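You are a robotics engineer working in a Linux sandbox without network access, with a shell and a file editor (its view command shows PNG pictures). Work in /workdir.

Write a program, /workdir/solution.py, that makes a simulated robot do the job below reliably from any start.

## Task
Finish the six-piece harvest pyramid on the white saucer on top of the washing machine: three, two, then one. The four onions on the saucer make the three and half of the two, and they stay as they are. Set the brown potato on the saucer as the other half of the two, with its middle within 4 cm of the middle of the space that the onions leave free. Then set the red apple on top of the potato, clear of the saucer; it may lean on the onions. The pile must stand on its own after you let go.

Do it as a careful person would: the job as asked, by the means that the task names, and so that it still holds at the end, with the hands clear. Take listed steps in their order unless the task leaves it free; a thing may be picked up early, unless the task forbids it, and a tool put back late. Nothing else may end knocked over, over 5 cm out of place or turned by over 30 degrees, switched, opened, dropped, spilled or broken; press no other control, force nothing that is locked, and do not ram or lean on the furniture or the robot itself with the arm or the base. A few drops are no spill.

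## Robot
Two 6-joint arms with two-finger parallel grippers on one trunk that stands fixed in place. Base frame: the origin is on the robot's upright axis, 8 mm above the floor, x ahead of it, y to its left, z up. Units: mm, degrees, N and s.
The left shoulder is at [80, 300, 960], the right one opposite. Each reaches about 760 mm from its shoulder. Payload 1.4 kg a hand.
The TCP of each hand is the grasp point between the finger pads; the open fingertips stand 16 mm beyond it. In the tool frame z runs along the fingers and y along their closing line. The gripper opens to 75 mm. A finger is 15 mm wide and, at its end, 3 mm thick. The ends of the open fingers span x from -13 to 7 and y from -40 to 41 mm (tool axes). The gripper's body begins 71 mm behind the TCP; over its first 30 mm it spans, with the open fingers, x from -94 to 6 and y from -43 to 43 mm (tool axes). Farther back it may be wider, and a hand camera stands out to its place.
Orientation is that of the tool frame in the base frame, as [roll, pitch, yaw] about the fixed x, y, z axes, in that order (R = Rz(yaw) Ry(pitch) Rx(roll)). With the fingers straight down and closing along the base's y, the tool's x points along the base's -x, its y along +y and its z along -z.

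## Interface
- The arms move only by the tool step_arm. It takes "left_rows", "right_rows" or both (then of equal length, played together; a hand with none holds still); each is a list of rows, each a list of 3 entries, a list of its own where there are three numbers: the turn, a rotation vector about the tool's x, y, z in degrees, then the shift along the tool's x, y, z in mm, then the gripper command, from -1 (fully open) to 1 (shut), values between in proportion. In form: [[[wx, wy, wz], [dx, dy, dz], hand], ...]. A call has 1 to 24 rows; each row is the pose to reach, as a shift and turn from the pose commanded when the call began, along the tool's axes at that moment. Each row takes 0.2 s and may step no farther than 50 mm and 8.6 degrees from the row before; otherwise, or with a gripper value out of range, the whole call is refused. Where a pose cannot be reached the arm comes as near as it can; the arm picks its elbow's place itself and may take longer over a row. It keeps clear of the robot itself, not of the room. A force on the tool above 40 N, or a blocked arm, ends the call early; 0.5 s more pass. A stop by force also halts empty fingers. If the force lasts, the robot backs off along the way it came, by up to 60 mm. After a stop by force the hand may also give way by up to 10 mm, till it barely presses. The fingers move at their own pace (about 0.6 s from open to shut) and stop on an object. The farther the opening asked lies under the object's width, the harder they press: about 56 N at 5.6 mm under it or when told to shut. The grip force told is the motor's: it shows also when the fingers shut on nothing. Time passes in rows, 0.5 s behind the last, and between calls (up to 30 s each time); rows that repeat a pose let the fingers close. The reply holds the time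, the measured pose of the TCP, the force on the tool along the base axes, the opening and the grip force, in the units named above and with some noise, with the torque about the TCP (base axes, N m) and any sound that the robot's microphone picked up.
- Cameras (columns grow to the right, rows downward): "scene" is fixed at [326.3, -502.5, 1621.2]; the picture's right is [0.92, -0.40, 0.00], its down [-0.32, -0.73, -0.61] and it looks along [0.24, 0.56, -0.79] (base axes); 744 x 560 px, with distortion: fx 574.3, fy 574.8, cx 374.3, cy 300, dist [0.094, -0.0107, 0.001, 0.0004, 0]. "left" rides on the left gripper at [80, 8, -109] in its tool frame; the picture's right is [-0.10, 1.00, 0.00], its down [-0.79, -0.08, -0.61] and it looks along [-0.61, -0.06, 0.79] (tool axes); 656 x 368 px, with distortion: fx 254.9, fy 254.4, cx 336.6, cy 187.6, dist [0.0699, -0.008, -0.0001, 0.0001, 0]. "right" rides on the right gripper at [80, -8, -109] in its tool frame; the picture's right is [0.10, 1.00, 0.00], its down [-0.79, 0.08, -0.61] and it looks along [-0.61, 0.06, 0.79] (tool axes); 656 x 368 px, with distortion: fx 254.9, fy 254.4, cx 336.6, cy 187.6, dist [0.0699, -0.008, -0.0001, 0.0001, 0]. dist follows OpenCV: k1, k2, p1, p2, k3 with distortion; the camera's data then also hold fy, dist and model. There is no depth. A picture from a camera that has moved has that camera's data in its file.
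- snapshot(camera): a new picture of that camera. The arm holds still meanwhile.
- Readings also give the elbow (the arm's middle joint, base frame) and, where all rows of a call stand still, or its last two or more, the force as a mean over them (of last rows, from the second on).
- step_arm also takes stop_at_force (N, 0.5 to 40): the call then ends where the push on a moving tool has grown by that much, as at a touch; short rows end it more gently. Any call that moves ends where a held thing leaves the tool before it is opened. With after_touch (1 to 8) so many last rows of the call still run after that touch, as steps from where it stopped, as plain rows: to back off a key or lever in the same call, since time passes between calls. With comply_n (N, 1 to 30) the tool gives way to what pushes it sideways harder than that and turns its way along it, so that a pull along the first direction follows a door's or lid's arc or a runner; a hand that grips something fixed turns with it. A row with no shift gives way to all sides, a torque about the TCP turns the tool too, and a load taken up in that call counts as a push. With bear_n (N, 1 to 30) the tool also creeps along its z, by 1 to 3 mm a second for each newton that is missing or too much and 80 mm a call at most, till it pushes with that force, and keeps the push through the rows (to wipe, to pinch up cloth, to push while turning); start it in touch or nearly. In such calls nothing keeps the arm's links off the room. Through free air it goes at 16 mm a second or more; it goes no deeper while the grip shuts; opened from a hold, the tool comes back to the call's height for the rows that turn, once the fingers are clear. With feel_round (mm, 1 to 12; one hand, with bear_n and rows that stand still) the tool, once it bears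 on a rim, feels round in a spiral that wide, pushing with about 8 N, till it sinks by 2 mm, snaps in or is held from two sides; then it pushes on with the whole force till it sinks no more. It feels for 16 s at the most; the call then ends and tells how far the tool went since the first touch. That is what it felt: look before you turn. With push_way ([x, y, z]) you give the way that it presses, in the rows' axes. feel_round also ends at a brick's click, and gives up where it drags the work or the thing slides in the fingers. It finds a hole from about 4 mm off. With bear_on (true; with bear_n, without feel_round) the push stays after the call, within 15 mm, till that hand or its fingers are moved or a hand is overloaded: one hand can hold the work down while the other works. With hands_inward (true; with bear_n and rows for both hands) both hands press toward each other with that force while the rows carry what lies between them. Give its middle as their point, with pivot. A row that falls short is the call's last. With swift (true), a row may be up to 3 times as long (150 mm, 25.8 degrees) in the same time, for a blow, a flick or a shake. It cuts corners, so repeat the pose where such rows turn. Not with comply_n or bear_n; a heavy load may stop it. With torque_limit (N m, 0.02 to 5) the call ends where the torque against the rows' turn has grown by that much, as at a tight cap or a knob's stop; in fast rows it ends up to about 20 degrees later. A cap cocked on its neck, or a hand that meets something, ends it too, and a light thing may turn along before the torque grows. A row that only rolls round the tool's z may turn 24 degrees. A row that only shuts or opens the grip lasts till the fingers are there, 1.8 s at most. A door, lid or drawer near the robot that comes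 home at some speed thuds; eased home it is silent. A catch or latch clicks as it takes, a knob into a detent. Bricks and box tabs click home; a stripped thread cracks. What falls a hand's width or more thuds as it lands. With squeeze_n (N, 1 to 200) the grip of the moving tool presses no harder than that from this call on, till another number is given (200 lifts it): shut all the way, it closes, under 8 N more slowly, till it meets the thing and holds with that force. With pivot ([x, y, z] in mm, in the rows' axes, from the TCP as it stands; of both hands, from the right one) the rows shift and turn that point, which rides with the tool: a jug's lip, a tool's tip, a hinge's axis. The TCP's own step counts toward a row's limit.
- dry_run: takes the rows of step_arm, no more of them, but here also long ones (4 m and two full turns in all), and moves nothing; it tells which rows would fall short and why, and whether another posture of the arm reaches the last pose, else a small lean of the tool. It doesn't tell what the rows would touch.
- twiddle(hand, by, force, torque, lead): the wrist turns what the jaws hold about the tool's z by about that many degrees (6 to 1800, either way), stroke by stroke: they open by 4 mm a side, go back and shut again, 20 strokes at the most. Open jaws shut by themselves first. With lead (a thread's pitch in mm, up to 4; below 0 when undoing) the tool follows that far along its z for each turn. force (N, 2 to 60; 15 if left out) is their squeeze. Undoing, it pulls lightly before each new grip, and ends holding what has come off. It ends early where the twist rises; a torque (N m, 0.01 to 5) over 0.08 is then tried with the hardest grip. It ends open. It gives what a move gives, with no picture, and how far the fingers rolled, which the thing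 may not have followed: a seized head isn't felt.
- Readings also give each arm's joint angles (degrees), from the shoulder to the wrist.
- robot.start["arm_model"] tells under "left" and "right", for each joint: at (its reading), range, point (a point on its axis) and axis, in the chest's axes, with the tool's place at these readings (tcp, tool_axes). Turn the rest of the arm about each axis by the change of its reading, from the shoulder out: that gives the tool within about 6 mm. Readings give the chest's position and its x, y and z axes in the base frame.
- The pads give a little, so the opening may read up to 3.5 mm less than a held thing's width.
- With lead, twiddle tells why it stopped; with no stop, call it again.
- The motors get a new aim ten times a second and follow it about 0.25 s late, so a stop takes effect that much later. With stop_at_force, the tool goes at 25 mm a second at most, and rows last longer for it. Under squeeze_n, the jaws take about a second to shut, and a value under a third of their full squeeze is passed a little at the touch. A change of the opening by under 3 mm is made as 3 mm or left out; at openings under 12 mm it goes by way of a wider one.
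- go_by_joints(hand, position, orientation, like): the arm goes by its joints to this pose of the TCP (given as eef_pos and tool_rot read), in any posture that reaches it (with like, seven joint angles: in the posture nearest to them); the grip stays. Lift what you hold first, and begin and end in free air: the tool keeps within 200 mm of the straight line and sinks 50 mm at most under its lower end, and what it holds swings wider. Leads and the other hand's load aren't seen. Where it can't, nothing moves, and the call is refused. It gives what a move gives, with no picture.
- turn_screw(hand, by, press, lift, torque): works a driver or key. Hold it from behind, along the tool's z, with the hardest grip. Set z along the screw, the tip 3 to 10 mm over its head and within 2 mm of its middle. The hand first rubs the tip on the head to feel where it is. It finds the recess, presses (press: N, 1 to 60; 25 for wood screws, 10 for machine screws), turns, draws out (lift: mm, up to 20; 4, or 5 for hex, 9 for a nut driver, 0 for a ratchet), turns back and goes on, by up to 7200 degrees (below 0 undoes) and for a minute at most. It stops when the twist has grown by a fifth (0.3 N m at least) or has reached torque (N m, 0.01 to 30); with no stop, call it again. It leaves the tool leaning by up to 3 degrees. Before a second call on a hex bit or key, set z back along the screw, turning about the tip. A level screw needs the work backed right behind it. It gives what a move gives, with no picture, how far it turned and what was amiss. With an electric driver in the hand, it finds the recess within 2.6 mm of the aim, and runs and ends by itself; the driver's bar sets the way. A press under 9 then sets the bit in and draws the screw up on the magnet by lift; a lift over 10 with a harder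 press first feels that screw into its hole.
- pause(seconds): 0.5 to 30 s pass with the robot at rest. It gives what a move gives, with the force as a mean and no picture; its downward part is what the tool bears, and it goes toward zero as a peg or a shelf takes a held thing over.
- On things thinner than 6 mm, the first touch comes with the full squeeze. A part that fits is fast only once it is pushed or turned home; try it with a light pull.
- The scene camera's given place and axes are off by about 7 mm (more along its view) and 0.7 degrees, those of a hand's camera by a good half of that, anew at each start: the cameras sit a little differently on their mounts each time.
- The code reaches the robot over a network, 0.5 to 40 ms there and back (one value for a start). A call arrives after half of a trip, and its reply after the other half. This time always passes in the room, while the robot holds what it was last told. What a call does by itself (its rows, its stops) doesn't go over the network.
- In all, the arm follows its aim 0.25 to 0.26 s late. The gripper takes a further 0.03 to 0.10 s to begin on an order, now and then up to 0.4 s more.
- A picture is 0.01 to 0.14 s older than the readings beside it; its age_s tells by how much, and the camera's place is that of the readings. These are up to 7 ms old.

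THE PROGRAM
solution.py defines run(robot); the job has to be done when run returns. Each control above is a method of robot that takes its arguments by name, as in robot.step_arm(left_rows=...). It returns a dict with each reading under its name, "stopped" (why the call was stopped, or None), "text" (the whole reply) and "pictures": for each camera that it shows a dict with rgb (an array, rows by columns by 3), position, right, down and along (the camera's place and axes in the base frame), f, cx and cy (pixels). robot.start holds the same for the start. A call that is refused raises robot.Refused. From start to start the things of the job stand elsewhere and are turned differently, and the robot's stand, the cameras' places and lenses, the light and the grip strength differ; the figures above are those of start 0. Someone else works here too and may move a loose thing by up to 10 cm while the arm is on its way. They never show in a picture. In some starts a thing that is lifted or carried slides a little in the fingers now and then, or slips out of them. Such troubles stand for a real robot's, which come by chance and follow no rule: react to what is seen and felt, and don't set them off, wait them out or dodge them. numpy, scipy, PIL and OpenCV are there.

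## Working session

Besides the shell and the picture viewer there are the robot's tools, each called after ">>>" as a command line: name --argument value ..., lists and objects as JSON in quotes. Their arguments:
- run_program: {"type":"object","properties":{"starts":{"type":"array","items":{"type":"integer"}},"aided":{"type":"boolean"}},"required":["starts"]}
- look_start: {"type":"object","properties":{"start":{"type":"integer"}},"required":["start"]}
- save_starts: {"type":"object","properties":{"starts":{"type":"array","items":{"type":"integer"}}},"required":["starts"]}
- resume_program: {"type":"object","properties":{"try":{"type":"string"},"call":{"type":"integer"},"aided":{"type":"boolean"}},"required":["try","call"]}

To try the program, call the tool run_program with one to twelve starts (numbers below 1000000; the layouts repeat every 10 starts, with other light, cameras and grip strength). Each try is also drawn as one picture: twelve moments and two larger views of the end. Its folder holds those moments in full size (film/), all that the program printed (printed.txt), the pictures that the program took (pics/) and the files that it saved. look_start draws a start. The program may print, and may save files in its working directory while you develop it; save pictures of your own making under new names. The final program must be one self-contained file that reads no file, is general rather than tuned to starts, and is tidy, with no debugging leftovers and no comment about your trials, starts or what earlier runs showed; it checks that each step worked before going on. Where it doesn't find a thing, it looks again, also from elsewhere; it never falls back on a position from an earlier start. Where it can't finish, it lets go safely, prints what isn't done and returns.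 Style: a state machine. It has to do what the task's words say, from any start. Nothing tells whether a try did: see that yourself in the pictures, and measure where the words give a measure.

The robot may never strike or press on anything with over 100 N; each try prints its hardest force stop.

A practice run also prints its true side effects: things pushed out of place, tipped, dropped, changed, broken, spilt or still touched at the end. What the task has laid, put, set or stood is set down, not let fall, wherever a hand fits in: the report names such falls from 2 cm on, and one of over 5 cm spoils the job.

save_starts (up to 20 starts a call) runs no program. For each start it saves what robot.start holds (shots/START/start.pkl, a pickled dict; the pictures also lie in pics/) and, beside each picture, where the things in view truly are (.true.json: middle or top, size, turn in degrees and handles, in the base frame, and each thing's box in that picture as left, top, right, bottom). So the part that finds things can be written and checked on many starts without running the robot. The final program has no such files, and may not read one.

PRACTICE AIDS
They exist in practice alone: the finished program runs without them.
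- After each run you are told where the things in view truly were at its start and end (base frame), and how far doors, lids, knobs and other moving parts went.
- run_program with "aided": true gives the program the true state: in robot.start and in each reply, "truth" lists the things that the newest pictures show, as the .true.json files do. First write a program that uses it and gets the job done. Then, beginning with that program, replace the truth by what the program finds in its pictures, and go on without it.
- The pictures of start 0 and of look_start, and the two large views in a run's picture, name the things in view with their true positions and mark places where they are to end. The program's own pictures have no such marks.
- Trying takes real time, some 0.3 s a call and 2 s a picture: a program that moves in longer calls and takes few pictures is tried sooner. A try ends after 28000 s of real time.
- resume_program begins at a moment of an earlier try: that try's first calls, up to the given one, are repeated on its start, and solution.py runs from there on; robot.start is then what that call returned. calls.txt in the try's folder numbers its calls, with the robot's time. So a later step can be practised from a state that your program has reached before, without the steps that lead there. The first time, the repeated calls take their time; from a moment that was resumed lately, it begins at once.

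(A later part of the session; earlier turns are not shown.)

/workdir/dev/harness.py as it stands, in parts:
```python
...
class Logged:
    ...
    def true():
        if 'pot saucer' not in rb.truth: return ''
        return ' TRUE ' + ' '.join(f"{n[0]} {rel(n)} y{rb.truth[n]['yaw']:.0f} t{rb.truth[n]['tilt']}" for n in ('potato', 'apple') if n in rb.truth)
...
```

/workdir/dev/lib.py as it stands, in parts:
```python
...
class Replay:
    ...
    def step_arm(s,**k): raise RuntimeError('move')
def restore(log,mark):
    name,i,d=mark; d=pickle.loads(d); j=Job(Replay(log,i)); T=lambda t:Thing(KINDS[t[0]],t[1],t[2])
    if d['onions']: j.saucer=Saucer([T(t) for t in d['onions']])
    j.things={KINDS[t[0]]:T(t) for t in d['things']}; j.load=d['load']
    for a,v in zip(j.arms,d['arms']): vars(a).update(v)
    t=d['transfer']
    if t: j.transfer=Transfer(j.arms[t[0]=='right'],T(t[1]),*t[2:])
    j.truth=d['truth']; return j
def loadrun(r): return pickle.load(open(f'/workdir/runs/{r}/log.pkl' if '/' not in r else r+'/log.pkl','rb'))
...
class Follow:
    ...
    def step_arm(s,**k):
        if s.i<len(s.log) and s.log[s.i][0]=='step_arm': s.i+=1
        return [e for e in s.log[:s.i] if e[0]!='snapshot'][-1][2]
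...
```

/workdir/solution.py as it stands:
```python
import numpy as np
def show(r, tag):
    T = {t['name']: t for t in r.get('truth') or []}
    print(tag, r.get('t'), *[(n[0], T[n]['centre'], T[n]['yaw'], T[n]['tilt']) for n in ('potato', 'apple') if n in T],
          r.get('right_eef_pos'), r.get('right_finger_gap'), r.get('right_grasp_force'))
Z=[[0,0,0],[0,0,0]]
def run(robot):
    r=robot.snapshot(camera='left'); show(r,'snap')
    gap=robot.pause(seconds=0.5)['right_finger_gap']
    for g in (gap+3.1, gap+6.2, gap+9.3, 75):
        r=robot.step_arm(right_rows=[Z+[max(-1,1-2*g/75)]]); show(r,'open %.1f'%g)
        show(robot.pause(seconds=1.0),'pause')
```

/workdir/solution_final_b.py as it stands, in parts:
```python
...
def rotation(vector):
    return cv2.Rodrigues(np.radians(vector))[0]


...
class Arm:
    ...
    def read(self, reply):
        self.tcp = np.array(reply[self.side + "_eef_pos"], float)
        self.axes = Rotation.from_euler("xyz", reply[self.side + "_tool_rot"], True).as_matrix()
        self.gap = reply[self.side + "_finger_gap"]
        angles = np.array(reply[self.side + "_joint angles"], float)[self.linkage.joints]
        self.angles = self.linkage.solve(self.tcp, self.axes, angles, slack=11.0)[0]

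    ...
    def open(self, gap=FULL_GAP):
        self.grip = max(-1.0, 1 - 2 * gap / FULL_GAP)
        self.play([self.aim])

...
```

```bash
cd /workdir && ls runs/030_start908275/pics | tr '\n' ' '; cat dev/t16.py; cat dev/lib.py | head -60; cat dev/harness.py
```

```text
000_left.json 000_left.png 000_right.json 000_right.png 000_scene.json 000_scene.png 002_left.json 002_left.png 004_right.json 004_right.png 008_scene.json 008_scene.png 009_left.json 009_left.png 010_right.json 010_right.png 014_left.json 014_left.png 016_left.json 016_left.png 021_left.json 021_left.png 024_left.json 024_left.png 028_left.json 028_left.png 029_right.json 029_right.png 031_left.json 031_left.png 032_right.json 032_right.png 044_left.json 044_left.png 051_scene.json 051_scene.png 052_left.json 052_left.png 053_right.json 053_right.png 057_right.json 057_right.png 059_right.json 059_right.png 065_right.json 065_right.png 069_right.json 069_right.png 072_right.json 072_right.png 073_left.json 073_left.png 076_right.json 076_right.png 077_left.json 077_left.png 086_right.json 086_right.png 087_left.json 087_left.png 095_scene.json 095_scene.png 096_left.json 096_left.png 097_right.json 097_right.png 101_scene.json 101_scene.png 102_left.json 102_left.png 103_right.json 103_right.png 107_scene.json 107_scene.png 108_left.json 108_left.png 109_right.json 109_right.png 112_scene.json 112_scene.png 113_left.json 113_left.png 114_right.json 114_right.png 117_scene.json 117_scene.png 118_left.json 118_left.png 119_right.json 119_right.png 122_scene.json 122_scene.png 123_left.json 123_left.png 124_right.json 124_right.png exec(open('dev/lib.py').read())
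D=[]
for run in sorted(sum((glob.glob('runs/'+a+'*') for a in sys.argv[1:]),[])):
    log,marks=loadrun(run)
    for k,(n,i,d) in enumerate(marks):
        if n!='release': continue
        j=restore(log,marks[k]); t=j.transfer
        if not t.final or t.thing.kind is not APPLE or marks[k-1][0]!='sight_goal': continue
        H=rotation(azimuth_of(t.place_axes[:,2])*UP); c=lambda T,n:np.array(T[n]['centre']); T=j.truth; T2=pickle.loads(marks[k+1][2])['truth']
        D.append([(j.held().at-t.goal)@H,(c(T,'apple')-c(T,'potato')-54*UP)@H,(c(T2,'apple')-c(T2,'potato')-54*UP)@H,(c(T2,'apple')-c(T2,'potato')-54*UP)@rotation(T2['potato']['yaw']*UP)])
        print(run[-2:],t.arm.side[0],'est',D[-1][0],'true',D[-1][1],'after',D[-1][2],'in potato axes',D[-1][3],'tilt',T['apple']['tilt'])
        if length(D[-1][2])>20: D.pop()
print(np.mean(D,0),np.std(D,0))
import pickle,json,time,sys,glob
exec(''.join(open(f).read() for f in sorted(glob.glob('/workdir/src/[1-5]*.py'))))
np.set_printoptions(precision=1,suppress=True,linewidth=200)
KINDS={k.name:k for k in (APPLE,POTATO,ONION,NUT)}
class Replay:
    Refused=KeyError
    def __init__(s,log,i): s.log=log; s.start=log[0][2]; s.i=i
    def snapshot(s,camera):
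        for j in range(s.i,len(s.log)):
            if s.log[j][0]=='snapshot' and s.log[j][1]['camera']==camera: return s.log[j][2]
    def step_arm(s,**k): raise RuntimeError('move')
def restore(log,mark):
    name,i,d=mark; d=pickle.loads(d); j=Job(Replay(log,i)); T=lambda t:Thing(KINDS[t[0]],t[1],t[2])
    if d['onions']: j.saucer=Saucer([T(t) for t in d['onions']])
    j.things={KINDS[t[0]]:T(t) for t in d['things']}; j.load=d['load']
    for a,v in zip(j.arms,d['arms']): vars(a).update(v)
    t=d['transfer']
    if t: j.transfer=Transfer(j.arms[t[0]=='right'],T(t[1]),*t[2:])
    j.truth=d['truth']; return j
def loadrun(r): return pickle.load(open(f'/workdir/runs/{r}/log.pkl' if '/' not in r else r+'/log.pkl','rb'))
FITS=[]
_i=View.__init__
def _init(s,p,*a,**k): _i(s,p,*a,**k); s.rgb=np.asarray(p['rgb'])
View.__init__=_init
_f=View.fit; _e=View.edges
def _edges(s,*a,**k): r=_e(s,*a,**k); s.last.append(r[1]); return r
def _fit(s,group,others,*a,**k):
    s.last=[]; r=_f(s,group,others,*a,**k)
    FITS.append(dict(v=s,first=[s.outline(t) for t in group],final=[s.outline(t) for t in moved(group,r.shift,r.turn)] if r else [],edges=s.last[-len(group):],r=r,group=group,clear=s.clear_of(others,length(middle_of(group)-s.eye)),eye=s.eye.copy())); return r
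View.fit=_fit; View.edges=_edges
def tile(f,tag='',size=240,layer=None):
    v=f['v']; P=np.vstack(f['first']+f['final']); c=(P.max(0)+P.min(0))/2; h=(P.max(0)-P.min(0)).max()*.6+12; k=size/2/h
    if v.rgb.shape[0]<400: k=-k
    M=np.array([[k,0,size/2-k*c[0]],[0,k,size/2-k*c[1]]]); src=cv2.convertScaleAbs(v.rgb[...,::-1],alpha=1.5)
    if layer: src=cv2.cvtColor(np.uint8(np.clip(layer(v),0,1)*255),cv2.COLOR_GRAY2BGR)
    src[...,0]=np.where(f['clear']<.5,np.minimum(255,src[...,0]+45.),src[...,0])
    im=cv2.warpAffine(src,M,(size,size)); T=lambda p:np.int32((p*k+M[:,2]).round())
    for l in f['first']: cv2.polylines(im,[T(l)],True,(255,255,0),1)
    for l in f['final']: cv2.polylines(im,[T(l)],True,(0,255,0),1)
    for e in f['edges']:
        for p in T(e): cv2.circle(im,tuple(map(int,p)),1,(0,0,255),-1)
    cv2.putText(im,tag+(f" {f['r'].share:.2f} {f['r'].shift}" if f['r'] else ' None'),(2,12),0,.42,(0,255,255)); return im
def sheet(ims,n=6):
    while len(ims)%n: ims.append(ims[0]*0)
    cv2.imwrite('/workdir/pics/a.png',np.vstack([np.hstack(ims[i:i+n]) for i in range(0,len(ims),n)]))
class Follow:
    """replays the logged calls in order"""
    Refused=KeyError
    def __init__(s,log,i,job): s.log=log; s.start=log[0][2]; s.i=i; s.job=job
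    def snapshot(s,camera):
        while not(s.log[s.i][0]=='snapshot' and s.log[s.i][1]['camera']==camera):
            if s.log[s.i][0]=='step_arm':
                for a in s.job.arms:
                    if a.side+'_rows' in s.log[s.i][1]: a.read(s.log[s.i][2])
            s.i+=1
        s.i+=1; return s.log[s.i-1][2]
    def step_arm(s,**k):
        if s.i<len(s.log) and s.log[s.i][0]=='step_arm': s.i+=1
        return [e for e in s.log[:s.i] if e[0]!='snapshot'][-1][2]
def replay(log,mark):


# ===== dev harness
import pickle, sys, time, traceback
np.set_printoptions(precision=1, suppress=True, linewidth=200)
MOST_VISITS = 7
class Logged:
    def __init__(s, robot):
        s.robot = robot; s.start = robot.start; s.Refused = robot.Refused; s.log = [('start', {}, robot.start)]; s.truth = {}; s.note(robot.start)
    def note(s, r):
        for t in r.get('truth') or []: s.truth[t['name']] = t
        s.t = r.get('t', getattr(s, 't', 0))
    def __getattr__(s, n):
        def call(**kw):
            r = getattr(s.robot, n)(**kw); s.log.append((n, kw, r)); s.note(r); return r
        return call
def instrument(rb):
    def rel(n):
        S = rb.truth['pot saucer']; return (np.array(rb.truth[n]['centre']) - S['centre'] + [0, 0, 14])
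    def true():
        if 'pot saucer' not in rb.truth: return ''
        return ' TRUE ' + ' '.join(f"{n[0]} {rel(n)} y{rb.truth[n]['yaw']:.0f} t{rb.truth[n]['tilt']}" for n in ('potato', 'apple') if n in rb.truth)
    def wrap(cls, name, after):
        f = getattr(cls, name)
        def g(self, *a, **k):
            n0 = len(rb.log)
            if cls is Job: rb.marks.append((name, n0, pickle.dumps(snap(self))))
            r = f(self, *a, **k); after(self, r, *a); return r
        g.__name__ = name; setattr(cls, name, g)
    def snap(j):
        T = lambda t: (t.kind.name, t.at, t.yaw)
        return dict(onions=j.saucer and [T(t) for t in j.saucer.onions], things=[T(t) for t in j.things.values()], load=j.load, truth=rb.truth,
                    transfer=j.transfer and (j.transfer.arm.side, T(j.transfer.thing), *j.transfer[2:]),
                    arms=[{k: (v.astype(np.float32) if k == 'mount_scores' else v) for k, v in vars(a).items() if k not in ('robot', 'linkage')} for a in j.arms])
    rb.marks = []
    def say(*a): print(f'[{len(rb.log) - 1} t{rb.t:.0f}]', *a)
    def surveyed(j, r):
        if j.saucer: say('survey', len(j.views), 'saucer', j.saucer.middle, *[f'{k.name} {t.at - j.saucer.middle + [0, 0, 28]} y{t.yaw:.0f}' for k, t in j.things.items()], true(), *[MOUNT_ERRORS[a.mount_scores.argmax()] for a in j.arms])
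    def decided(j, r):
        t = j.transfer
        if r and r.__name__ == 'approach': say('plan', t.arm.side, t.thing.kind.name, 'tilt %.0f az %.0f -> %.0f' % (np.degrees(np.arccos(-t.pick_axes[2, 2])), azimuth_of(t.pick_axes[:, 2]), azimuth_of(t.place_axes[:, 2])), t.goal, t.final)
    wrap(Job, 'survey', surveyed); wrap(Job, 'decide', decided)
    for n in ('approach', 'grasp', 'carry', 'lower', 'release', 'recover'):
        wrap(Job, n, lambda j, r, n=n: j.transfer and say(n, 'drift', j.transfer.arm.drift, 'load', j.load, 'gap', j.transfer.arm.gap, 'q3 %.0f' % j.transfer.arm.angles[2], true()))
    def sighted(j, r, *a):
        h = j.held(); ref = j.things[POTATO].at if h.kind is APPLE else j.saucer.middle - [0, 0, 28]; e = ''
        if 'pot saucer' in rb.truth: e = f"ERR {h.at - ref - (rel('apple') - rel('potato') if h.kind is APPLE else rel('potato'))}"
        say('  sight', r, h.at - ref, e, 'drift', j.transfer.arm.drift, 'load', j.load)
    wrap(Job, 'sight_goal', sighted)
    wrap(Arm, 'touch_down', lambda a, r, p, *x: say('  touch', r, a.at - p))
def run(robot):
    out = sys.stdout; sys.stdout = open('out.txt', 'w'); rb = Logged(robot); instrument(rb)
    try: Job(rb).run()
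    except Exception: traceback.print_exc(file=sys.stdout)
    finally:
        sys.stdout.close(); sys.stdout = out; pickle.dump((rb.log, rb.marks), open('log.pkl', 'wb'))
```

```bash
cd /workdir && python3 - <<'E'
import cv2,numpy as np
R='runs/030_start908275/pics/'
ims=[cv2.imread(R+n+'.png')[::-1,::-1] for n in ('065_right','076_right','086_right','087_left')]
cv2.imwrite('pics/a.png',cv2.convertScaleAbs(np.vstack([np.hstack(ims[:2]),np.hstack(ims[2:])]),alpha=1.3))
E
cat > dev/t21.py <<'E'
exec(open('dev/lib.py').read())
for run in sorted(sum((glob.glob('runs/'+a+'*') for a in sys.argv[1:]),[])):
    try: log,marks=loadrun(run)
    except Exception as e: continue
    for k,(n,i,d) in enumerate(marks):
        if n!='release': continue
        try: j=restore(log,marks[k])
        except Exception: continue
        t=j.transfer
        if not t.final or t.thing.kind is not APPLE: continue
        T=j.truth; s=''
        if 'apple' in T:
            c=lambda T,n:np.array(T[n]['centre']); T2=pickle.loads(marks[k+1][2])['truth']
            s=f"true(pot axes) {(c(T,'apple')-c(T,'potato'))@rotation(T['potato']['yaw']*UP)} tilt {T['apple']['tilt']} after {(c(T2,'apple')-c(T2,'potato'))@rotation(T2['potato']['yaw']*UP)} tilt {T2['apple']['tilt']}"
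        print(run[5:],t.arm.side[0],'tilt %.0f'%np.degrees(np.arccos(-t.pick_axes[2,2])),'gap',t.arm.gap,'load',j.load,s)
E
python3 dev/t21.py 01 02
```

```text
010_start23 r tilt 40 gap 64.0 load [-1.  -0.8  6.9] true(pot axes) [-2.5  3.2 54. ] tilt 1 after [-2.5  3.2 54. ] tilt 0
011_start30 l tilt 51 gap 66.7 load [5.  0.8 6.5] true(pot axes) [-2.1  0.9 54. ] tilt 1 after [ 1.   3.5 54. ] tilt 0
011_start31 l tilt 60 gap 61.8 load [ 3.  -1.8  6.5] true(pot axes) [ 1.4  3.3 54. ] tilt 1 after [ 1.4  3.3 54. ] tilt 0Traceback (most recent call last):
  File "/workdir/dev/t21.py", line 13, in <module>
    c=lambda T,n:np.array(T[n]['centre']); T2=pickle.loads(marks[k+1][2])['truth']
                                                           ~~~~~^^^^^
IndexError: list index out of range
```

View /workdir/pics/a.png

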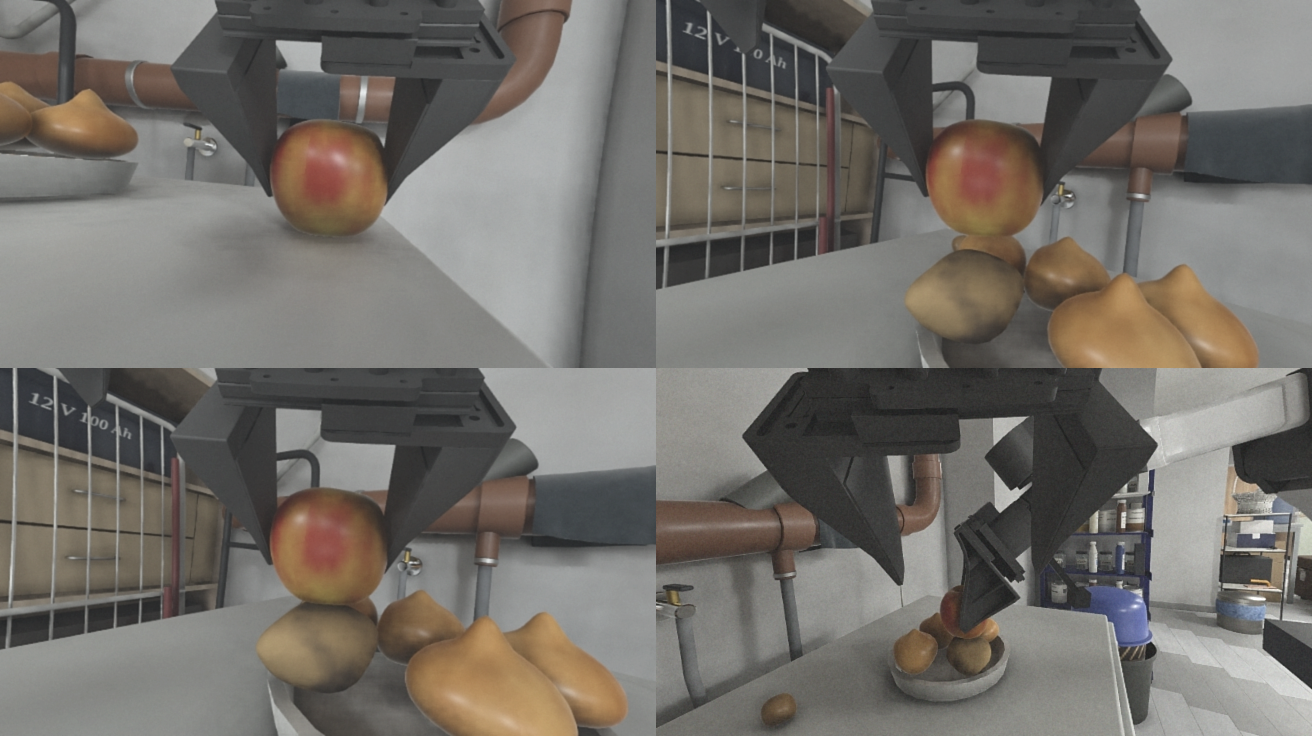

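```bash
cd /workdir && sed -i "s/if 'apple' in T:/if 'apple' in T and k+1<len(marks):/" dev/t21.py && python3 dev/t21.py 00 01 02 | cut -c1-150; ls runs/030_start908275 runs/030_start908275/film; cat dev/res.py
```

```text
010_start23 r tilt 40 gap 64.0 load [-1.  -0.8  6.9] true(pot axes) [-2.5  3.2 54. ] tilt 1 after [-2.5  3.2 54. ] tilt 0
011_start30 l tilt 51 gap 66.7 load [5.  0.8 6.5] true(pot axes) [-2.1  0.9 54. ] tilt 1 after [ 1.   3.5 54. ] tilt 0
011_start31 l tilt 60 gap 61.8 load [ 3.  -1.8  6.5] true(pot axes) [ 1.4  3.3 54. ] tilt 1 after [ 1.4  3.3 54. ] tilt 0
011_start32 r tilt 55 gap 67.0 load [ 5.3 -1.1 -3.2] 
011_start35 r tilt 55 gap 62.1 load [ 6.5 -1.2 -3.9] true(pot axes) [ -6.2 -15.   54. ] tilt 1 after [ 135.9 -154.7  -20. ] tilt 51
011_start36 r tilt 40 gap 65.6 load [2.5 0.4 4.7] true(pot axes) [-4.3 -2.8 54. ] tilt 2 after [-4.3 -1.3 54. ] tilt 0
011_start37 r tilt 40 gap 66.7 load [2.8 0.8 7.4] true(pot axes) [-4.3 -2.6 54. ] tilt 1 after [-4.3 -2.6 54. ] tilt 0
012_start41 l tilt 60 gap 64.5 load [ 4.  -0.9  3.2] true(pot axes) [ 0.6  2.8 55. ] tilt 2 after [ 2.   2.4 54. ] tilt 0
012_start42 r tilt 55 gap 65.2 load [5.6 0.1 2.4] true(pot axes) [ 0.8  0.6 54. ] tilt 3 after [ 0.4  2.8 54. ] tilt 0
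012_start43 r tilt 40 gap 61.9 load [ 2.1 -0.4  7.7] true(pot axes) [-4.   1.5 54. ] tilt 2 after [-3.9  3.7 54. ] tilt 0
012_start44 l tilt 46 gap 63.0 load [5.2 0.4 5.8] true(pot axes) [-3.1  0.5 54. ] tilt 2 after [ 0.2 -1.  54. ] tilt 0
012_start45 r tilt 55 gap 63.8 load [ 6.1 -1.2  4.3] true(pot axes) [ 2.3 -4.5 54. ] tilt 1 after [ 2.3 -4.5 54. ] tilt 0
012_start46 r tilt 40 gap 63.6 load [0.3 0.  4.7] true(pot axes) [ 1. -4. 54.] tilt 3 after [ 1.4 -0.4 54. ] tilt 0
012_start47 r tilt 40 gap 64.4 load [4.4 0.2 5.7] true(pot axes) [-3. -4. 54.] tilt 1 after [-3. -4. 54.] tilt 0
012_start48 l tilt 58 gap 61.7 load [ 5.5 -0.3  9.6] true(pot axes) [-1.5 -4.8 56. ] tilt 6 after [-1. -2. 54.] tilt 1
012_start49 r tilt 51 gap 66.5 load [2.2 0.4 3.1] true(pot axes) [ 1. -5. 54.] tilt 0 after [ 1. -4. 54.] tilt 0
013_start50 l tilt 51 gap 66.1 load [6.4 1.3 5.7] true(pot axes) [ -3.5 -13.   55. ] tilt 1 after [-202.9 -784.6 -830. ] tilt 110
013_start51 l tilt 60 gap 64.7 load [ 1.1 -1.7  4.6] true(pot axes) [-0.6  0.8 54. ] tilt 1 after [ 2.5  1.7 54. ] tilt 0
013_start52 r tilt 51 gap 66.7 load [ 3.  -0.8  3.2] true(pot axes) [ -5.6 -11.7  54. ] tilt 2 after [-172.6 -145.2  -21. ] tilt 0
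013_start52 l tilt 40 gap 62.4 load [-1.2 -1.8  5.5] true(pot axes) [-7.1  9.7 55. ] tilt 2 after [-1241.1  -363.1  -866. ] tilt 94
013_start53 r tilt 46 gap 63.5 load [-2.6 -1.4  3.3] true(pot axes) [-1.7  1.4 54. ] tilt 0 after [-1.7  1.4 54. ] tilt 0
013_start54 l tilt 46 gap 62.7 load [3.  0.3 5.1] true(pot axes) [ 1.2 -0.8 54. ] tilt 0 after [ 1.2 -0.8 54. ] tilt 0
013_start55 r tilt 55 gap 63.1 load [ 4.9 -0.7  3.6] true(pot axes) [-1.3  0.6 55. ] tilt 1 after [-0.4  0.9 55. ] tilt 1
013_start56 r tilt 40 gap 65.5 load [2.2 0.1 5. ] true(pot axes) [-1.5 -4.8 54. ] tilt 1 after [-1.3 -3.4 54. ] tilt 0
013_start57 r tilt 40 gap 61.8 load [0.1 0.1 4.3] true(pot axes) [-2.9 -0.7 55. ] tilt 2 after [-4.1  0.1 54. ] tilt 0
013_start58 l tilt 60 gap 63.8 load [3.9 0.3 1.6] true(pot axes) [ 0.  0. 55.] tilt 1 after [ 2.2  0.4 54. ] tilt 0
013_start59 r tilt 46 gap 66.6 load [1.5 0.4 4.9] true(pot axes) [-2.   0.9 55. ] tilt 2 after [-2.   0.9 54. ] tilt 0
015_start50 l tilt 55 gap 66.8 load [4.1 1.5 4.2] true(pot axes) [ 1.1 -1.6 55. ] tilt 2 after [ 2.5 -1.9 54. ] tilt 0
015_start52 r tilt 55 gap 66.7 load [ 4.7 -0.7  4.1] true(pot axes) [12.8 -4.  56. ] tilt 2 after [ 37.3 -26.8  36. ] tilt 40
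015_start52 l tilt 55 gap 58.6 load [-3.3 -0.6  4.5] true(pot axes) [ 46.9 -50.2   7. ] tilt 50 after [ 46.9 -50.2   7. ] tilt 51
015_start55 r tilt 55 gap 63.5 load [ 5.6 -0.7  4.3] true(pot axes) [-0.5  0.9 54. ] tilt 1 after [-0.5  0.9 54. ] tilt 0
015_start60 l tilt 55 gap 65.1 load [5.8 0.8 5.2] true(pot axes) [-1.1 -1.9 55. ] tilt 2 after [ 1.7 -2.5 54. ] tilt 0
015_start61 l tilt 60 gap 65.0 load [ 4.5 -1.4  5.6] true(pot axes) [-0.3  0.9 55. ] tilt 1 after [ 0.6  1.3 54. ] tilt 0
015_start62 r tilt 51 gap 66.7 load [ 3.6 -0.3  4.7] true(pot axes) [ 0.3 -2.2 54. ] tilt 1 after [ 2.  -1.1 54. ] tilt 0
015_start68 r tilt 60 gap 66.7 load [ 3.7 -0.1  2.1] true(pot axes) [-2.7 -7.3 54. ] tilt 1 after [-2.7 -7.3 54. ] tilt 0
018_start52 r tilt 51 gap 66.7 load [ 3.6 -0.5  6. ] true(pot axes) [-0.7 -0.7 55. ] tilt 1 after [-1.4  0.1 54. ] tilt 0
018_start64 l tilt 46 gap 62.6 load [2.9 0.  8.2] true(pot axes) [ 1.2 -0.8 55. ] tilt 2 after [ 1.2 -0.8 54. ] tilt 0
018_start70 r tilt 60 gap 63.1 load [2.2 0.5 6.2] true(pot axes) [ 0.8 -5.8 54. ] tilt 1 after [ 0.2 -5.  54. ] tilt 0
018_start71 l tilt 60 gap 65.1 load [ 3.2 -1.3  5. ] true(pot axes) [ 0.8  2.1 54. ] tilt 0 after [ 0.8  2.1 54. ] tilt 0
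018_start72 r tilt 51 gap 66.0 load [ 3.6 -0.8  6.6] true(pot axes) [-0.2 -2.8 54. ] tilt 2 after [-0.8 -0.6 54. ] tilt 0
018_start73 r tilt 40 gap 65.3 load [-0.1 -1.4  5.8] true(pot axes) [-0.6 -2.8 54. ] tilt 1 after [ 2.2  0.2 54. ] tilt 0
018_start75 r tilt 55 gap 62.0 load [ 5.6 -0.8  5.5] true(pot axes) [ 1.6 -1.6 54. ] tilt 1 after [-0.3 -2.2 54. ] tilt 0
018_start76 r tilt 40 gap 65.2 load [0.6 0.2 6.1] true(pot axes) [-0.2 -1.4 55. ] tilt 1 after [ 0.6 -0.8 54. ] tilt 0
018_start77 r tilt 40 gap 64.2 load [ 3.3 -0.4  7. ] true(pot axes) [-0.1 -1.  54. ] tilt 0 after [-0.1 -1.  54. ] tilt 0
018_start78 l tilt 60 gap 63.7 load [ 3.3 -0.4  3.2] true(pot axes) [ 0.  0. 54.] tilt 0 after [ 0.  0. 54.] tilt 0
018_start79 r tilt 46 gap 66.7 load [0.7 0.2 3.9] true(pot axes) [ 0.  0. 55.] tilt 1 after [ 0.  0. 54.] tilt 0
019_start100 l tilt 55 gap 66.6 load [0.8 1.5 3.5] 
019_start101 l tilt 60 gap 63.5 load [ 2.4 -1.5  5.5] 
019_start102 r tilt 51 gap 66.7 load [ 4.4 -0.8  4.9] 
019_start103 r tilt 40 gap 65.4 load [ 1.9 -1.5  6.8] 
019_start104 l tilt 46 gap 63.5 load [-4.7  0.   6. ] 
019_start105 r tilt 55 gap 61.8 load [ 5.9 -0.7  4.6] 
019_start106 r tilt 40 gap 64.8 load [5.6 0.3 5.2] 
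019_start107 r tilt 40 gap 62.3 load [2.8 0.1 5.7] 
019_start108 r tilt 60 gap 66.0 load [5.  0.2 2.6] 
019_start109 r tilt 46 gap 66.7 load [-1.  -0.3  5.7] 
020_start80 l tilt 55 gap 66.3 load [6.3 0.3 5.5] true(pot axes) [ 0.6 -0.8 54. ] tilt 1 after [ 0.6 -0.8 54. ] tilt 0
020_start82 r tilt 51 gap 66.5 load [ 0.9 -0.8  5.1] true(pot axes) [ 0.8  0.7 54. ] tilt 1 after [ 0.8  0.7 54. ] tilt 0
020_start83 r tilt 40 gap 64.6 load [ 0.7 -0.5  6.9] true(pot axes) [ 0.9  0.4 54. ] tilt 0 after [ 0.9  0.4 54. ] tilt 0
020_start87 r tilt 40 gap 64.4 load [1.2 0.3 6.1] true(pot axes) [-2.6 -1.7 54. ] tilt 0 after [-2.6 -1.7 54. ] tilt 0
021_start81 l tilt 60 gap 68.2 load [ 3.9 -2.   6.5] true(pot axes) [-0.4 -1.4 55. ] tilt 53 after [-0.4 -1.4 54. ] tilt 51
021_start85 r tilt 55 gap 62.0 load [ 8.5 -0.3  8.6] true(pot axes) [ 0.8  0.5 54. ] tilt 130 after [ 0.  0. 54.] tilt 129
021_start86 r tilt 40 gap 64.0 load [3.8 0.3 5.6] true(pot axes) [-3.1 -3.2 54. ] tilt 1 after [-3.1 -3.2 54. ] tilt 0
021_start89 r tilt 46 gap 66.4 load [1.1 0.4 5.1] true(pot axes) [-3.1  0.8 55. ] tilt 1 after [-4.1  0.7 54. ] tilt 0
021_start92 r tilt 55 gap 66.7 load [ 2.5 -0.6  4.1] true(pot axes) [ 0.8  0.6 54. ] tilt 1 after [ 1.5  1.3 54. ] tilt 0
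021_start94 l tilt 46 gap 64.5 load [-2.6 -1.2  3.9] true(pot axes) [-3.9 -5.1 55. ] tilt 2 after [-2.9 -5.1 55. ] tilt 1
021_start97 r tilt 32 gap 66.8 load [-2.   2.   0.8] true(pot axes) [-3.5  5.  55. ] tilt 51 after [-3.5  5.  55. ] tilt 50
022_start89 r tilt 46 gap 66.8 load [1.7 0.1 5.4] true(pot axes) [-5.8  4.1 55. ] tilt 1 after [-5.8  4.1 54. ] tilt 0
022_start92 r tilt 55 gap 66.6 load [ 1.8 -0.5  5. ] true(pot axes) [ 2.8 -4.1 55. ] tilt 1 after [ 3.1 -2.8 54. ] tilt 1
022_start93 r tilt 40 gap 68.8 load [-1.  -0.4  4.6] true(pot axes) [-0.1 -2.2 53. ] tilt 129 after [-0.1 -2.2 53. ] tilt 129
023_start143208 r tilt 58 gap 65.9 load [3.8 0.1 4. ] 
023_start208451 l tilt 60 gap 64.8 load [-0.1 -1.7  6. ] 
023_start35566 r tilt 40 gap 65.8 load [2.  0.1 6.8] 
023_start410694 l tilt 46 gap 61.9 load [4.2 0.2 9.2] 
023_start564023 r tilt 40 gap 65.0 load [ 2.3 -0.9  5.7] 
023_start652987 r tilt 40 gap 66.5 load [3.1 1.3 8.1] 
023_start731840 l tilt 55 gap 66.7 load [4.1 0.7 5.1] 
023_start877315 r tilt 51 gap 62.0 load [ 5.5 -0.9  7.1] 
023_start920439 r tilt 46 gap 66.6 load [0.2 0.4 5.8] 
023_start99172 r tilt 51 gap 66.3 load [-1.9 -0.4  4.2] 
024_start117 r tilt 40 gap 63.6 load [ 3.5 -0.4  6.1] 
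024_start2127 r tilt 40 gap 64.3 load [ 4.4 -0.1  6.6] 
024_start33137 r tilt 40 gap 61.8 load [ 4.6 -0.7  8.6] 
024_start444147 r tilt 40 gap 61.9 load [2.1 0.9 6.5] 
024_start5157 r tilt 40 gap 61.9 load [0.9 0.1 6.5] 
025_start33137 r tilt 40 gap 63.8 load [1.8 0.6 7.3] true(pot axes) [ 2.4  1.8 55. ] tilt 1 after [ 1.  2. 55.] tilt 1
025_start444147 r tilt 40 gap 63.2 load [ 1.3 -0.1  6.4] true(pot axes) [-1.7 -1.1 54. ] tilt 1 after [-2.2 -0.3 54. ] tilt 0
025_start652987 r tilt 40 gap 64.6 load [2.6 0.4 7.2] true(pot axes) [-3.2 -3.1 54. ] tilt 0 after [-3.2 -3.1 54. ] tilt 0
025_start77 r tilt 40 gap 64.2 load [ 4.6 -0.3  7.8] true(pot axes) [-1.5 -4.  54. ] tilt 0 after [-1.5 -4.  54. ] tilt 0
027_start501976 r tilt 40 gap 66.1 load [ 4.7 -0.4  6.1] true(pot axes) [ 0.5 -5.8 54. ] tilt 1 after [ 0.7 -4.4 54. ] tilt 0
027_start89598 l tilt 58 gap 63.2 load [-0.3  0.8  3.9] true(pot axes) [ 1.8 -2.4 54. ] tilt 0 after [ 1.8 -2.4 54. ] tilt 0
029_start89598 l tilt 58 gap 63.2 load [1.4 0.2 4.7] true(pot axes) [ 2. -1. 54.] tilt 0 after [ 1.2 -1.6 54. ] tilt 0
029_start983354 l tilt 46 gap 67.0 load [-3.7 -0.8  5.2] true(pot axes) [-3.3  1.4 54. ] tilt 2 after [-0.2  1.  54. ] tilt 0
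runs/030_start908275:
calls.txt
film
film.png
pics
printed.txt
solution.py

runs/030_start908275/film:
00_0s.png
01_8s.png
02_31s.png
03_42s.png
04_53s.png
05_65s.png
06_82s.png
07_95s.png
08_100s.png
09_106s.png
10_116s.png
11_126s.png
import sys,glob,re
for f in sorted(glob.glob('/workdir/runs/'+sys.argv[1]+'*/out.txt')):
    t=open(f).read(); L=t.strip().split('\n')
    errs=[re.search(r'ERR (\[.*?\])',l).group(1) for l in L if 'ERR' in l]
    print(f.split('/')[-2],[l for l in L if not l.startswith('[') and 'stands' not in l], 'OK' if 'stands' in t else 'FAIL', *[re.sub(r' \[.*','',l.split('plan ')[1])+';' for l in L if ' plan ' in l], *errs[1:2],*errs[-2:-1])
```

```bash
cd /workdir && cat src/1_geometry.py src/2_vision.py
```

```text
"""Finish the harvest pyramid: the potato beside the onions, then the apple on the potato.

The job is a state machine (class Job). Things are simple round models, fitted to their
outlines in the pictures. All cameras are tied to one map by the things they see, so that their own
errors and those of the arms drop out. Units are mm, degrees and N.
"""
from collections import Counter, namedtuple

import cv2
import numpy as np
from scipy.ndimage import map_coordinates
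from scipy.optimize import least_squares
from scipy.spatial.transform import Rotation

# ---------------------------------------------------------------------------- geometry

UP = np.array([0.0, 0.0, 1.0])


def length(vectors):
    return np.linalg.norm(vectors, axis=-1)


def unit(vectors):
    return vectors / length(vectors)[..., None]


def rotation(vector):
    return cv2.Rodrigues(np.radians(vector))[0]


def rotation_vector(matrix):
    return np.degrees(Rotation.from_matrix(matrix).as_rotvec())


def heading(azimuth):
    return rotation(azimuth * UP)[:, 0]


def azimuth_of(vector):
    return np.degrees(np.arctan2(vector[1], vector[0]))


def line_angle(first, second):
    """The turn from the second to the first of two undirected lines."""
    return (first - second + 90) % 180 - 90


def tool_axes(azimuth, tilt):
    """Fingers raised by tilt from straight down toward azimuth, their closing line level."""
    return rotation(azimuth * UP) @ rotation([0.0, -tilt, 0.0]) @ np.diag([-1.0, 1.0, -1.0])


def lattice(half, step):
    """Shifts that fill a box of these half sizes."""
    ticks = [np.arange(-(h // step), h // step + 1) * step for h in half]
    return np.array(np.meshgrid(*ticks), float).reshape(3, -1).T


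# ---------------------------------------------------------------------------- the things

# half: half the length, width and height; profile: the girth at the heights of LEVELS;
# red: how much a red skin speaks for the kind.
Kind = namedtuple("Kind", "name half profile red")
LEVELS = np.array([-1.0, -0.85, -0.6, -0.3, 0.0, 0.3, 0.6, 0.85, 1.0])
OVAL = (0.15, 0.55, 0.81, 0.96, 1.0, 0.96, 0.81, 0.55, 0.15)
HEART = (0.24, 0.5, 0.71, 0.86, 0.96, 1.0, 0.94, 0.76, 0.48)
BULB = (0.41, 0.72, 0.92, 1.0, 0.92, 0.68, 0.38, 0.15, 0.02)
POTATO = Kind("potato", (36.0, 26.0, 23.0), OVAL, -1.0)
APPLE = Kind("apple", (33.5, 33.5, 31.0), HEART, 0.5)
ONION = Kind("onion", (29.0, 29.0, 26.0), BULB, 0.0)
NUT = Kind("nut", (17.0, 17.0, 15.5), OVAL, 0.0)

WASHER_HEIGHT = 850.0  # the standard size, as a first guess for the cameras to correct
SAUCER_RADIUS = 92.0
SAUCER_HEIGHT = 28.0
# From the saucer's middle: the row of three, the fourth onion, and the potato's place, which
# lies a little outward in the free space to leave room for the fingers.
ONION_PATTERN = np.array([[17.5, 61, 0], [22, 0, 0], [17.5, -61, 0], [-33.5, -34.5, 0]])
POTATO_PLACE = np.array([-52.0, 38.0, 0.0])


class Thing(namedtuple("Thing", "kind at yaw")):
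    def extent(self, directions):
        """How far the thing reaches from its middle along each direction."""
        local = directions @ rotation(self.yaw * UP) * self.kind.half
        return np.max(length(local[:, :2])[:, None] * self.kind.profile
                      + local[:, 2:] * LEVELS, axis=1)

    def shifted(self, shift):
        return self._replace(at=self.at + shift)


def stands_on(upper, lower):
    offset = upper.at - lower.at
    return length(offset[:2]) < 30 and offset[2] > 38


def middle_of(group):
    return np.mean([thing.at for thing in group], axis=0)


def moved(group, shift, turn=(0.0, 0.0, 0.0)):
    """The group, shifted and turned about its middle. Each thing stays upright."""
    middle, spin = middle_of(group), rotation(turn)
    return [Thing(t.kind, middle + shift + spin @ (t.at - middle), t.yaw + turn[2]) for t in group]


# ---------------------------------------------------------------------------- pictures

RANGE_DOUBT = 0.04  # the share by which a distance, judged from one picture, may be off
Fit = namedtuple("Fit", "shift turn covariance share")


def pixels(image, places):
    return map_coordinates(image, [places[..., 1], places[..., 0]], order=1, cval=0.0)


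class View:
    """One picture. The produce is told from the grey washer by its warm colour."""

    def __init__(self, picture, wobble):
        self.eye = np.array(picture["position"], float)
        self.axes = np.array([picture["right"], picture["down"], picture["along"]], float).T
        self.focal = np.array([picture["f"], picture.get("fy", picture["f"])])
        self.centre = np.array([picture["cx"], picture["cy"]])
        self.distortion = np.array(picture.get("dist", np.zeros(5)), float)
        self.wobble = wobble  # how far the axes may be off

        rgb = cv2.GaussianBlur(np.asarray(picture["rgb"], np.float32), (0, 0), 0.8)
        rgb = np.maximum(rgb - np.float32(0.6 * np.percentile(rgb[::4, ::4], 0.3)), 5)
        tints = (rgb / rgb.mean(2, keepdims=True))[::4, ::4].reshape(-1, 3)
        white = np.median(tints, axis=0)
        for _ in range(3):
            nearest = np.argsort(length(tints - white))[:len(tints) // 3]
            white = np.median(tints[nearest], axis=0)
        red, green, blue = np.moveaxis(rgb / white, 2, 0)
        grey = (red + green + blue) / 3
        self.brightness = np.log(grey + 10)
        self.warmth = (red - blue) / grey
        self.blush = (red - 2 * green + blue) / grey
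        self.produce = np.clip((self.warmth - 0.12) / 0.17, 0, 1)
        self.redness = np.clip((self.blush - 0.25 * self.warmth) / 0.2, 0, 1) * self.produce
        self.open_range = np.full(grey.shape, np.inf, np.float32)  # how far each pixel can see

    def project(self, points):
        local = (points - self.eye) @ self.axes
        plane = np.clip(local[..., :2] / np.maximum(local[..., 2:], 1), -1.8, 1.8)
        r2 = (plane ** 2).sum(-1, keepdims=True)
        bend = 1 + r2 * (self.distortion[0] + r2 * self.distortion[1])
        return plane * bend * self.focal + self.centre

    def slack(self, place, landmark):
        """The covariance that the best of fits leaves between the place and the landmark."""
        sight = RANGE_DOUBT * (place - self.eye)
        across = 0.5 + np.radians(self.wobble) * length(place - landmark)
        return across ** 2 * np.eye(3) + np.outer(sight, sight)

    def hide(self, corners):
        """Disregard what lies behind the convex body with these corners."""
        cover = np.full_like(self.open_range, np.inf)
        hull = cv2.convexHull(np.int32(self.project(corners).round()))
        cv2.fillConvexPoly(cover, hull, length(corners - self.eye).mean() + 30)
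        self.open_range = np.minimum(self.open_range, cover)

    def outline(self, thing, count=48, scale=1.0):
        """Pixels round the thing; its middle may be an array of many places."""
        angles = np.linspace(0, 2 * np.pi, count, endpoint=False)[:, None]

        def spokes(sight):
            side = unit(np.cross(sight, UP) + 1e-9)
            return side * np.cos(angles) + np.cross(side, unit(sight)) * np.sin(angles)

        sights = (thing.at - self.eye)[..., None, :]
        sight = sights.reshape(-1, 3).mean(0)
        extents = thing.extent(spokes(sight) - sight * np.mean(thing.kind.half) / (sight @ sight))
        radii = np.min(extents / np.maximum(np.cos(angles - angles.T), 1e-3), axis=1)
        return self.project(self.eye + sights + scale * radii[:, None] * spokes(sights))

    def clear_of(self, others, distance=1e3):
        """The pixels that show what is at this distance, and none of the others."""
        mask = np.float32(self.open_range > distance)
        for thing in others:
            cv2.fillPoly(mask, [np.int32(self.outline(thing, scale=1.08).round())], 0)
        return mask

    def scores(self, group, shifts, others=()):
        """For each shift, how well the group fits there: warm inside, and plain around."""
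        clear = self.clear_of(others, length(middle_of(group) + shifts.mean(0) - self.eye))
        plain = (1 - 2 * self.produce) * clear + 0.4 * (1 - clear)
        total = np.zeros(len(shifts))
        for thing in group:
            skin = (2 * self.produce - 1 + thing.kind.red * self.redness) * clear
            for image, scale in ((skin, 0.45), (skin, 0.88), (plain, 1.17)):
                total += pixels(image, self.outline(thing.shifted(shifts), 12, scale)).mean(1)
        return total / (3 * len(group))

    def contrasts(self, thing, shifts, others):
        """For each shift, how much the picture changes across the thing's outline."""
        clear = self.clear_of(others, length(thing.at - self.eye))
        inner, outer = (self.outline(thing.shifted(shifts), 24, scale) for scale in (0.88, 1.12))
        cooling = np.maximum(pixels(self.warmth, inner) - pixels(self.warmth, outer), 0)
        shading = np.abs(pixels(self.brightness, inner) - pixels(self.brightness, outer))
        shown = pixels(clear, inner) * pixels(clear, outer)
        return (shown * np.sqrt(cooling + 0.4 * shading)).sum(1) / (shown.sum(1) + 3)

    def warm_at(self, group, shifts):
        """For each shift, how many of the group's middles fall on produce."""
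        return sum(pixels(self.produce, self.project(thing.at + shifts)) for thing in group)

    def clutter(self, points):
        """The strongest contrast at these points, which is low on a bare surface."""
        smooth = cv2.GaussianBlur(self.brightness, (0, 0), 1.5)
        calm = (1 - np.hypot(*np.gradient(smooth))) * self.clear_of([])
        return 1 - np.percentile(pixels(calm, self.project(points)), 1)

    def edges(self, thing, others, reach):
        """Where the thing ends near its outline: spoke numbers, pixels and normals."""
        line = self.outline(thing)
        spokes = line - line.mean(0)
        normals = unit((np.roll(line, -1, 0) - np.roll(line, 1, 0))[:, ::-1] * [1, -1] + 1e-9)
        normals *= np.sign((spokes * normals).sum())
        span, width = max(2, round(reach * length(spokes).mean())), 5
        steps = np.arange(-2 * span - width, 2 * span + width + 1) / 2
        offsets = steps[width:-width] + 0.25
        places = line[:, None] + normals[:, None] * steps[:, None]

        def drops(image):
            sums = np.cumsum(pixels(image, places), axis=1) / width
            return 2 * sums[:, width:-width] - sums[:, :-2 * width] - sums[:, 2 * width:]

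        cooling = drops(self.warmth)
        strength = length(np.dstack([np.maximum(cooling, -0.3 * cooling), 0.7 * drops(self.blush),
                                     0.4 * drops(self.brightness)]))
        peaks = (strength > np.roll(strength, 1, 1)) & (strength > np.roll(strength, -1, 1))
        peaks[:, [0, -1]] = False
        merit = (peaks & (strength > 0.08)) * strength / (strength + 0.15)
        merit *= np.exp(-0.7 * (offsets / span) ** 2)
        found = line + normals * offsets[merit.argmax(1), None]
        distance = length(thing.at - self.eye)
        in_front = [other for other in others if length(other.at - self.eye) < distance + 20]
        clear = self.clear_of(in_front, distance)
        good = merit.any(1) & (pixels(clear, line) * pixels(clear, found + 3 * normals) > 0.99)
        return np.flatnonzero(good), found[good], normals[good]

    def fit(self, group, others, doubt, turn_doubt=10.0):
        """Find the group within about twice the doubt of its place. None if it isn't there."""
        doubt = np.ones(3) * doubt
        shifts = lattice(2 * doubt, max(3.0, doubt.max() / 3))
        scores = self.scores(group, shifts, others)
        best = np.argmax(scores - 0.01 * length(shifts / doubt) ** 2)
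        if scores[best] < 0.25:
            return None
        # The unknowns: shift, turn, and how much blur and odd shape swell the outline.
        pixel = length(middle_of(group) - self.eye) / self.focal[0]
        spread = np.r_[doubt, self.wobble, self.wobble, turn_doubt, 0.5 + 0.5 * pixel]
        unknowns = np.r_[shifts[best], np.zeros(4)]

        def errors(x, edges):
            return np.concatenate([
                pixel * ((found - self.outline(thing)[spokes]) * normals).sum(1) - x[6]
                for thing, (spokes, found, normals) in zip(moved(group, x[:3], x[3:6]), edges)])

        def weighted(x, edges):
            off = errors(x, edges) / 2
            return np.r_[0.5 * off / (1 + off ** 2) ** 0.35, x / spread]

        for reach in np.minimum((0.35, 0.25, 0.18), doubt.max() / 12):
            trial = moved(group, unknowns[:3], unknowns[3:6])
            edges = [self.edges(thing, [*others, *trial[:i], *trial[i + 1:]], reach)
                     for i, thing in enumerate(trial)]
            if len(errors(unknowns, edges)) < 10:
                return None
            result = least_squares(weighted, unknowns, args=(edges,), ftol=1e-4)
            unknowns = result.x
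        share = np.sum(np.abs(errors(unknowns, edges)) < 3) / (48 * len(group))
        covariance = np.linalg.inv(result.jac.T @ result.jac)[:3, :3]
        return Fit(unknowns[:3], unknowns[3:6], covariance, share)


def anchor(view, group, others, doubt, least_share=0.15):
    """Move the camera so that it sees the group where the map has it. Gives the shift."""
    fit = view.fit(group, others, doubt, turn_doubt=view.wobble)
    if fit is None or fit.share < least_share:
        return None
    middle, spin = middle_of(group), rotation(-fit.turn)
    view.eye, view.axes = middle + spin @ (view.eye - fit.shift - middle), spin @ view.axes
    return -fit.shift


def locate(thing, views, others, doubt, landmark, covariance=None):
    """The thing at the place on which the views agree; they are anchored at the landmark.

    The covariance tells how well its place was known before, if better than by the doubt.
    """
    prior = np.diag(np.ones(3) / np.square(doubt))
    weight = prior if covariance is None else np.linalg.inv(covariance)
    pull, turns = np.zeros(3), []
    for view in views:
        fit = view.fit([thing], others, doubt)
        if fit is None or fit.share < 0.25:
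            continue
        sureness = np.linalg.inv(fit.covariance)
        damping = np.linalg.inv(np.eye(3) + (sureness - prior) @ view.slack(thing.at, landmark))
        weight = weight + damping @ (sureness - prior)
        pull += damping @ sureness @ fit.shift
        turns.append(fit.turn)
    if not turns:
        return None
    return moved([thing], np.linalg.solve(weight, pull), np.mean(turns, axis=0))[0]


def best_match(groups, shifts, views, others, least):
    """Try each group at each shift. Gives the best one, if its scores add up to the least."""
    best = None
    for group in groups:
        warm = np.max([view.warm_at(group, shifts) for view in views], axis=0)
        likely = shifts[warm > len(group) - 0.5]
        if len(likely):
            scores = sum(view.scores(group, likely, others) for view in views)
            if scores.max() > least:
                least, best = scores.max(), moved(group, likely[scores.argmax()])
    return best


def best_turned(thing, views, others):
    """The thing, turned as the views show it, each at a place of its own choice."""
    shifts = lattice((14, 14, 4), 2)
    return max((thing._replace(yaw=yaw) for yaw in range(0, 180, 15)),
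               key=lambda trial: sum(view.contrasts(trial, shifts, others).max() for view in views))


class Saucer:
    """The saucer and the washer's top, as they follow from the four onions."""

    def __init__(self, onions):
        self.onions = onions
        along = unit(onions[0].at - onions[2].at)
        across = np.cross(along, UP)
        across *= np.sign(across @ (onions[1].at - onions[3].at))
        axes = np.array([across, along, UP]).T
        self.middle = middle_of(onions) - axes @ ONION_PATTERN.mean(0) - ONION.half[2] * UP
        self.free_space = self.middle + axes @ (ONION_PATTERN[3] * [1, -1, 1])
        self.potato_place = self.middle + axes @ POTATO_PLACE + POTATO.half[2] * UP
        self.top = self.middle[2] - SAUCER_HEIGHT

    def fills_space(self, thing):
        return length((thing.at - self.free_space)[:2]) < 32

    def beyond_rim(self, points):
        return length((points - self.middle)[..., :2]) - SAUCER_RADIUS

    def distance(self, points):
        return np.hypot(np.maximum(self.beyond_rim(points), 0),
                        np.maximum(points[..., 2] - self.middle[2], 0))

    def resting_places(self, kind):
        """Where the middle of such a thing may be: on the top, the saucer or the pile."""
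        places = self.middle + lattice((400, 450, 0), 6) + kind.half[2] * UP
        inside = self.beyond_rim(places) < 0
        on_pile = places[inside & (kind is APPLE)] + 2 * POTATO.half[2] * UP
        return np.r_[places[~inside] - SAUCER_HEIGHT * UP, places[inside], on_pile]
```

```bash
cd /workdir && cat > dev/probe_base.py <<'E'
import numpy as np
from scipy.spatial.transform import Rotation
def show(r, tag):
    T = {t['name']: t for t in r.get('truth') or []}
    print(tag, r.get('t'), *[(n[0], T[n]['centre'], T[n]['yaw'], T[n]['tilt']) for n in ('potato', 'apple') if n in T],
          r.get('right_eef_pos'), r.get('right_tool_rot'), r.get('right_finger_gap'), r.get('right_grasp_force'))
    return r
Z=[[0,0,0],[0,0,0]]
def ax(r): return Rotation.from_euler('xyz', r['right_tool_rot'], True).as_matrix()
E
cat dev/probe_base.py - > solution.py <<'E'
def run(robot):
    for s in (8,4,2,1):
        show(robot.step_arm(right_rows=[Z+[1]]*2, squeeze_n=s),'sq %d'%s)
    show(robot.pause(seconds=2),'pause')
    show(robot.step_arm(right_rows=[Z+[-1]]),'open')
    show(robot.pause(seconds=1),'pause')
E
```

```text
(no output)
```

>>> resume_program --try "030_start908275" --call 75 --aided true

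```text
start 908275: the program ran to its end; ended at 93 s after 7 calls; force stops 0; side effects: none; picture: runs/035_start908275/film.png
truly, at the start (base frame, mm): potato middle [651.0, 202.0, 880.0], turned 179.0 degrees; pot saucer middle [655.0, -25.0, 871.0], turned 2.0 degrees; apple middle [631.0, -276.0, 888.0], turned 29.0 degrees; washing machine power button middle [421.0, -291.0, 810.0], slid to -0.0 (shut 0.0, open 3.0); washing machine start button middle [421.0, -291.0, 764.0], slid to -0.0 (shut 0.0, open 3.0); detergent drawer middle [471.0, 155.0, 775.0], slid to 0.0 (shut 0.0, open 140.0); washing machine programme dial middle [402.0, -37.0, 785.0], turned to -0.0 degrees (shut 0.0, open 240.0); onion middle [622.0, -60.0, 912.0], turned 2.0 degrees; onion middle [674.0, -85.0, 912.0], turned 2.0 degrees; onion middle [671.0, 36.0, 912.0], turned 2.0 degrees; onion middle [677.0, -24.0, 912.0], turned 2.0 degrees; walnut middle [780.0, 143.0, 873.0], turned 2.0 degrees
truly, at the end (base frame, mm): potato middle [597.0, 7.0, 908.0], turned 160.0 degrees; pot saucer middle [655.0, -25.0, 871.0], turned 2.0 degrees; apple middle [578.0, 249.0, 888.0], turned 152.0 degrees; onion middle [622.0, -60.0, 912.0], turned 2.0 degrees; onion middle [682.0, 37.0, 912.0], turned 6.0 degrees; onion middle [677.0, -24.0, 912.0], turned 2.0 degrees; onion middle [674.0, -85.0, 912.0], turned 2.0 degrees; walnut middle [780.0, 143.0, 873.0], turned 2.0 degrees; detergent drawer middle [471.0, 155.0, 775.0], slid to 0.0 (shut 0.0, open 140.0)
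truly, parts that move: washing machine power button slides from 0 (shut) to 3 (open) mm: -0 at the start, -0 to -0 on the way, -0 at the end; washing machine start button slides from 0 (shut) to 3 (open) mm: -0 at the start, -0 to -0 on the way, -0 at the end; detergent drawer slides from 0 (shut) to 140 (open) mm: 0 at the start, 0 to 0 on the way, 0 at the end; washing machine programme dial turns from 0 (shut) to 240 (open) degrees: -0 at the start, -0 to -0 on the way, -0 at the end
sq 8 84.8 ('p', [601.0, 12.0, 908.0], 153.0, 0) ('a', [603.0, 15.0, 962.0], 56.0, 1) [593.0, 20.0, 979.7] [179.4, 56.2, -151.0] 63.4 9.2
sq 4 85.8 ('p', [601.0, 12.0, 908.0], 153.0, 0) ('a', [603.0, 15.0, 962.0], 56.0, 1) [593.0, 20.0, 979.7] [179.4, 56.2, -151.0] 63.4 7.1
sq 2 86.7 ('p', [601.0, 12.0, 908.0], 153.0, 0) ('a', [603.0, 15.0, 962.0], 56.0, 1) [593.0, 20.0, 979.7] [179.4, 56.2, -151.0] 63.4 6.1
sq 1 87.7 ('p', [601.0, 12.0, 908.0], 153.0, 0) ('a', [603.0, 15.0, 962.0], 56.0, 1) [593.0, 20.0, 979.7] [179.4, 56.2, -151.0] 63.4 5.6
pause 90.2 ('p', [601.0, 12.0, 908.0], 153.0, 0) ('a', [603.0, 15.0, 962.0], 56.0, 1) [593.0, 20.0, 979.7] [179.4, 56.2, -151.0] 63.4 6.1
open 91.2 ('p', [597.0, 7.0, 908.0], 160.0, 0) ('a', [599.0, 117.0, 893.0], -29.0, 75) [592.8, 20.2, 979.7] [179.3, 56.1, -151.0] 74.5 0.0
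pause 92.7 ('p', [597.0, 7.0, 908.0], 160.0, 0) ('a', [578.0, 249.0, 888.0], 152.0, 129) [592.8, 20.2, 979.7] [179.3, 56.1, -151.0] 74.5 0.0
```

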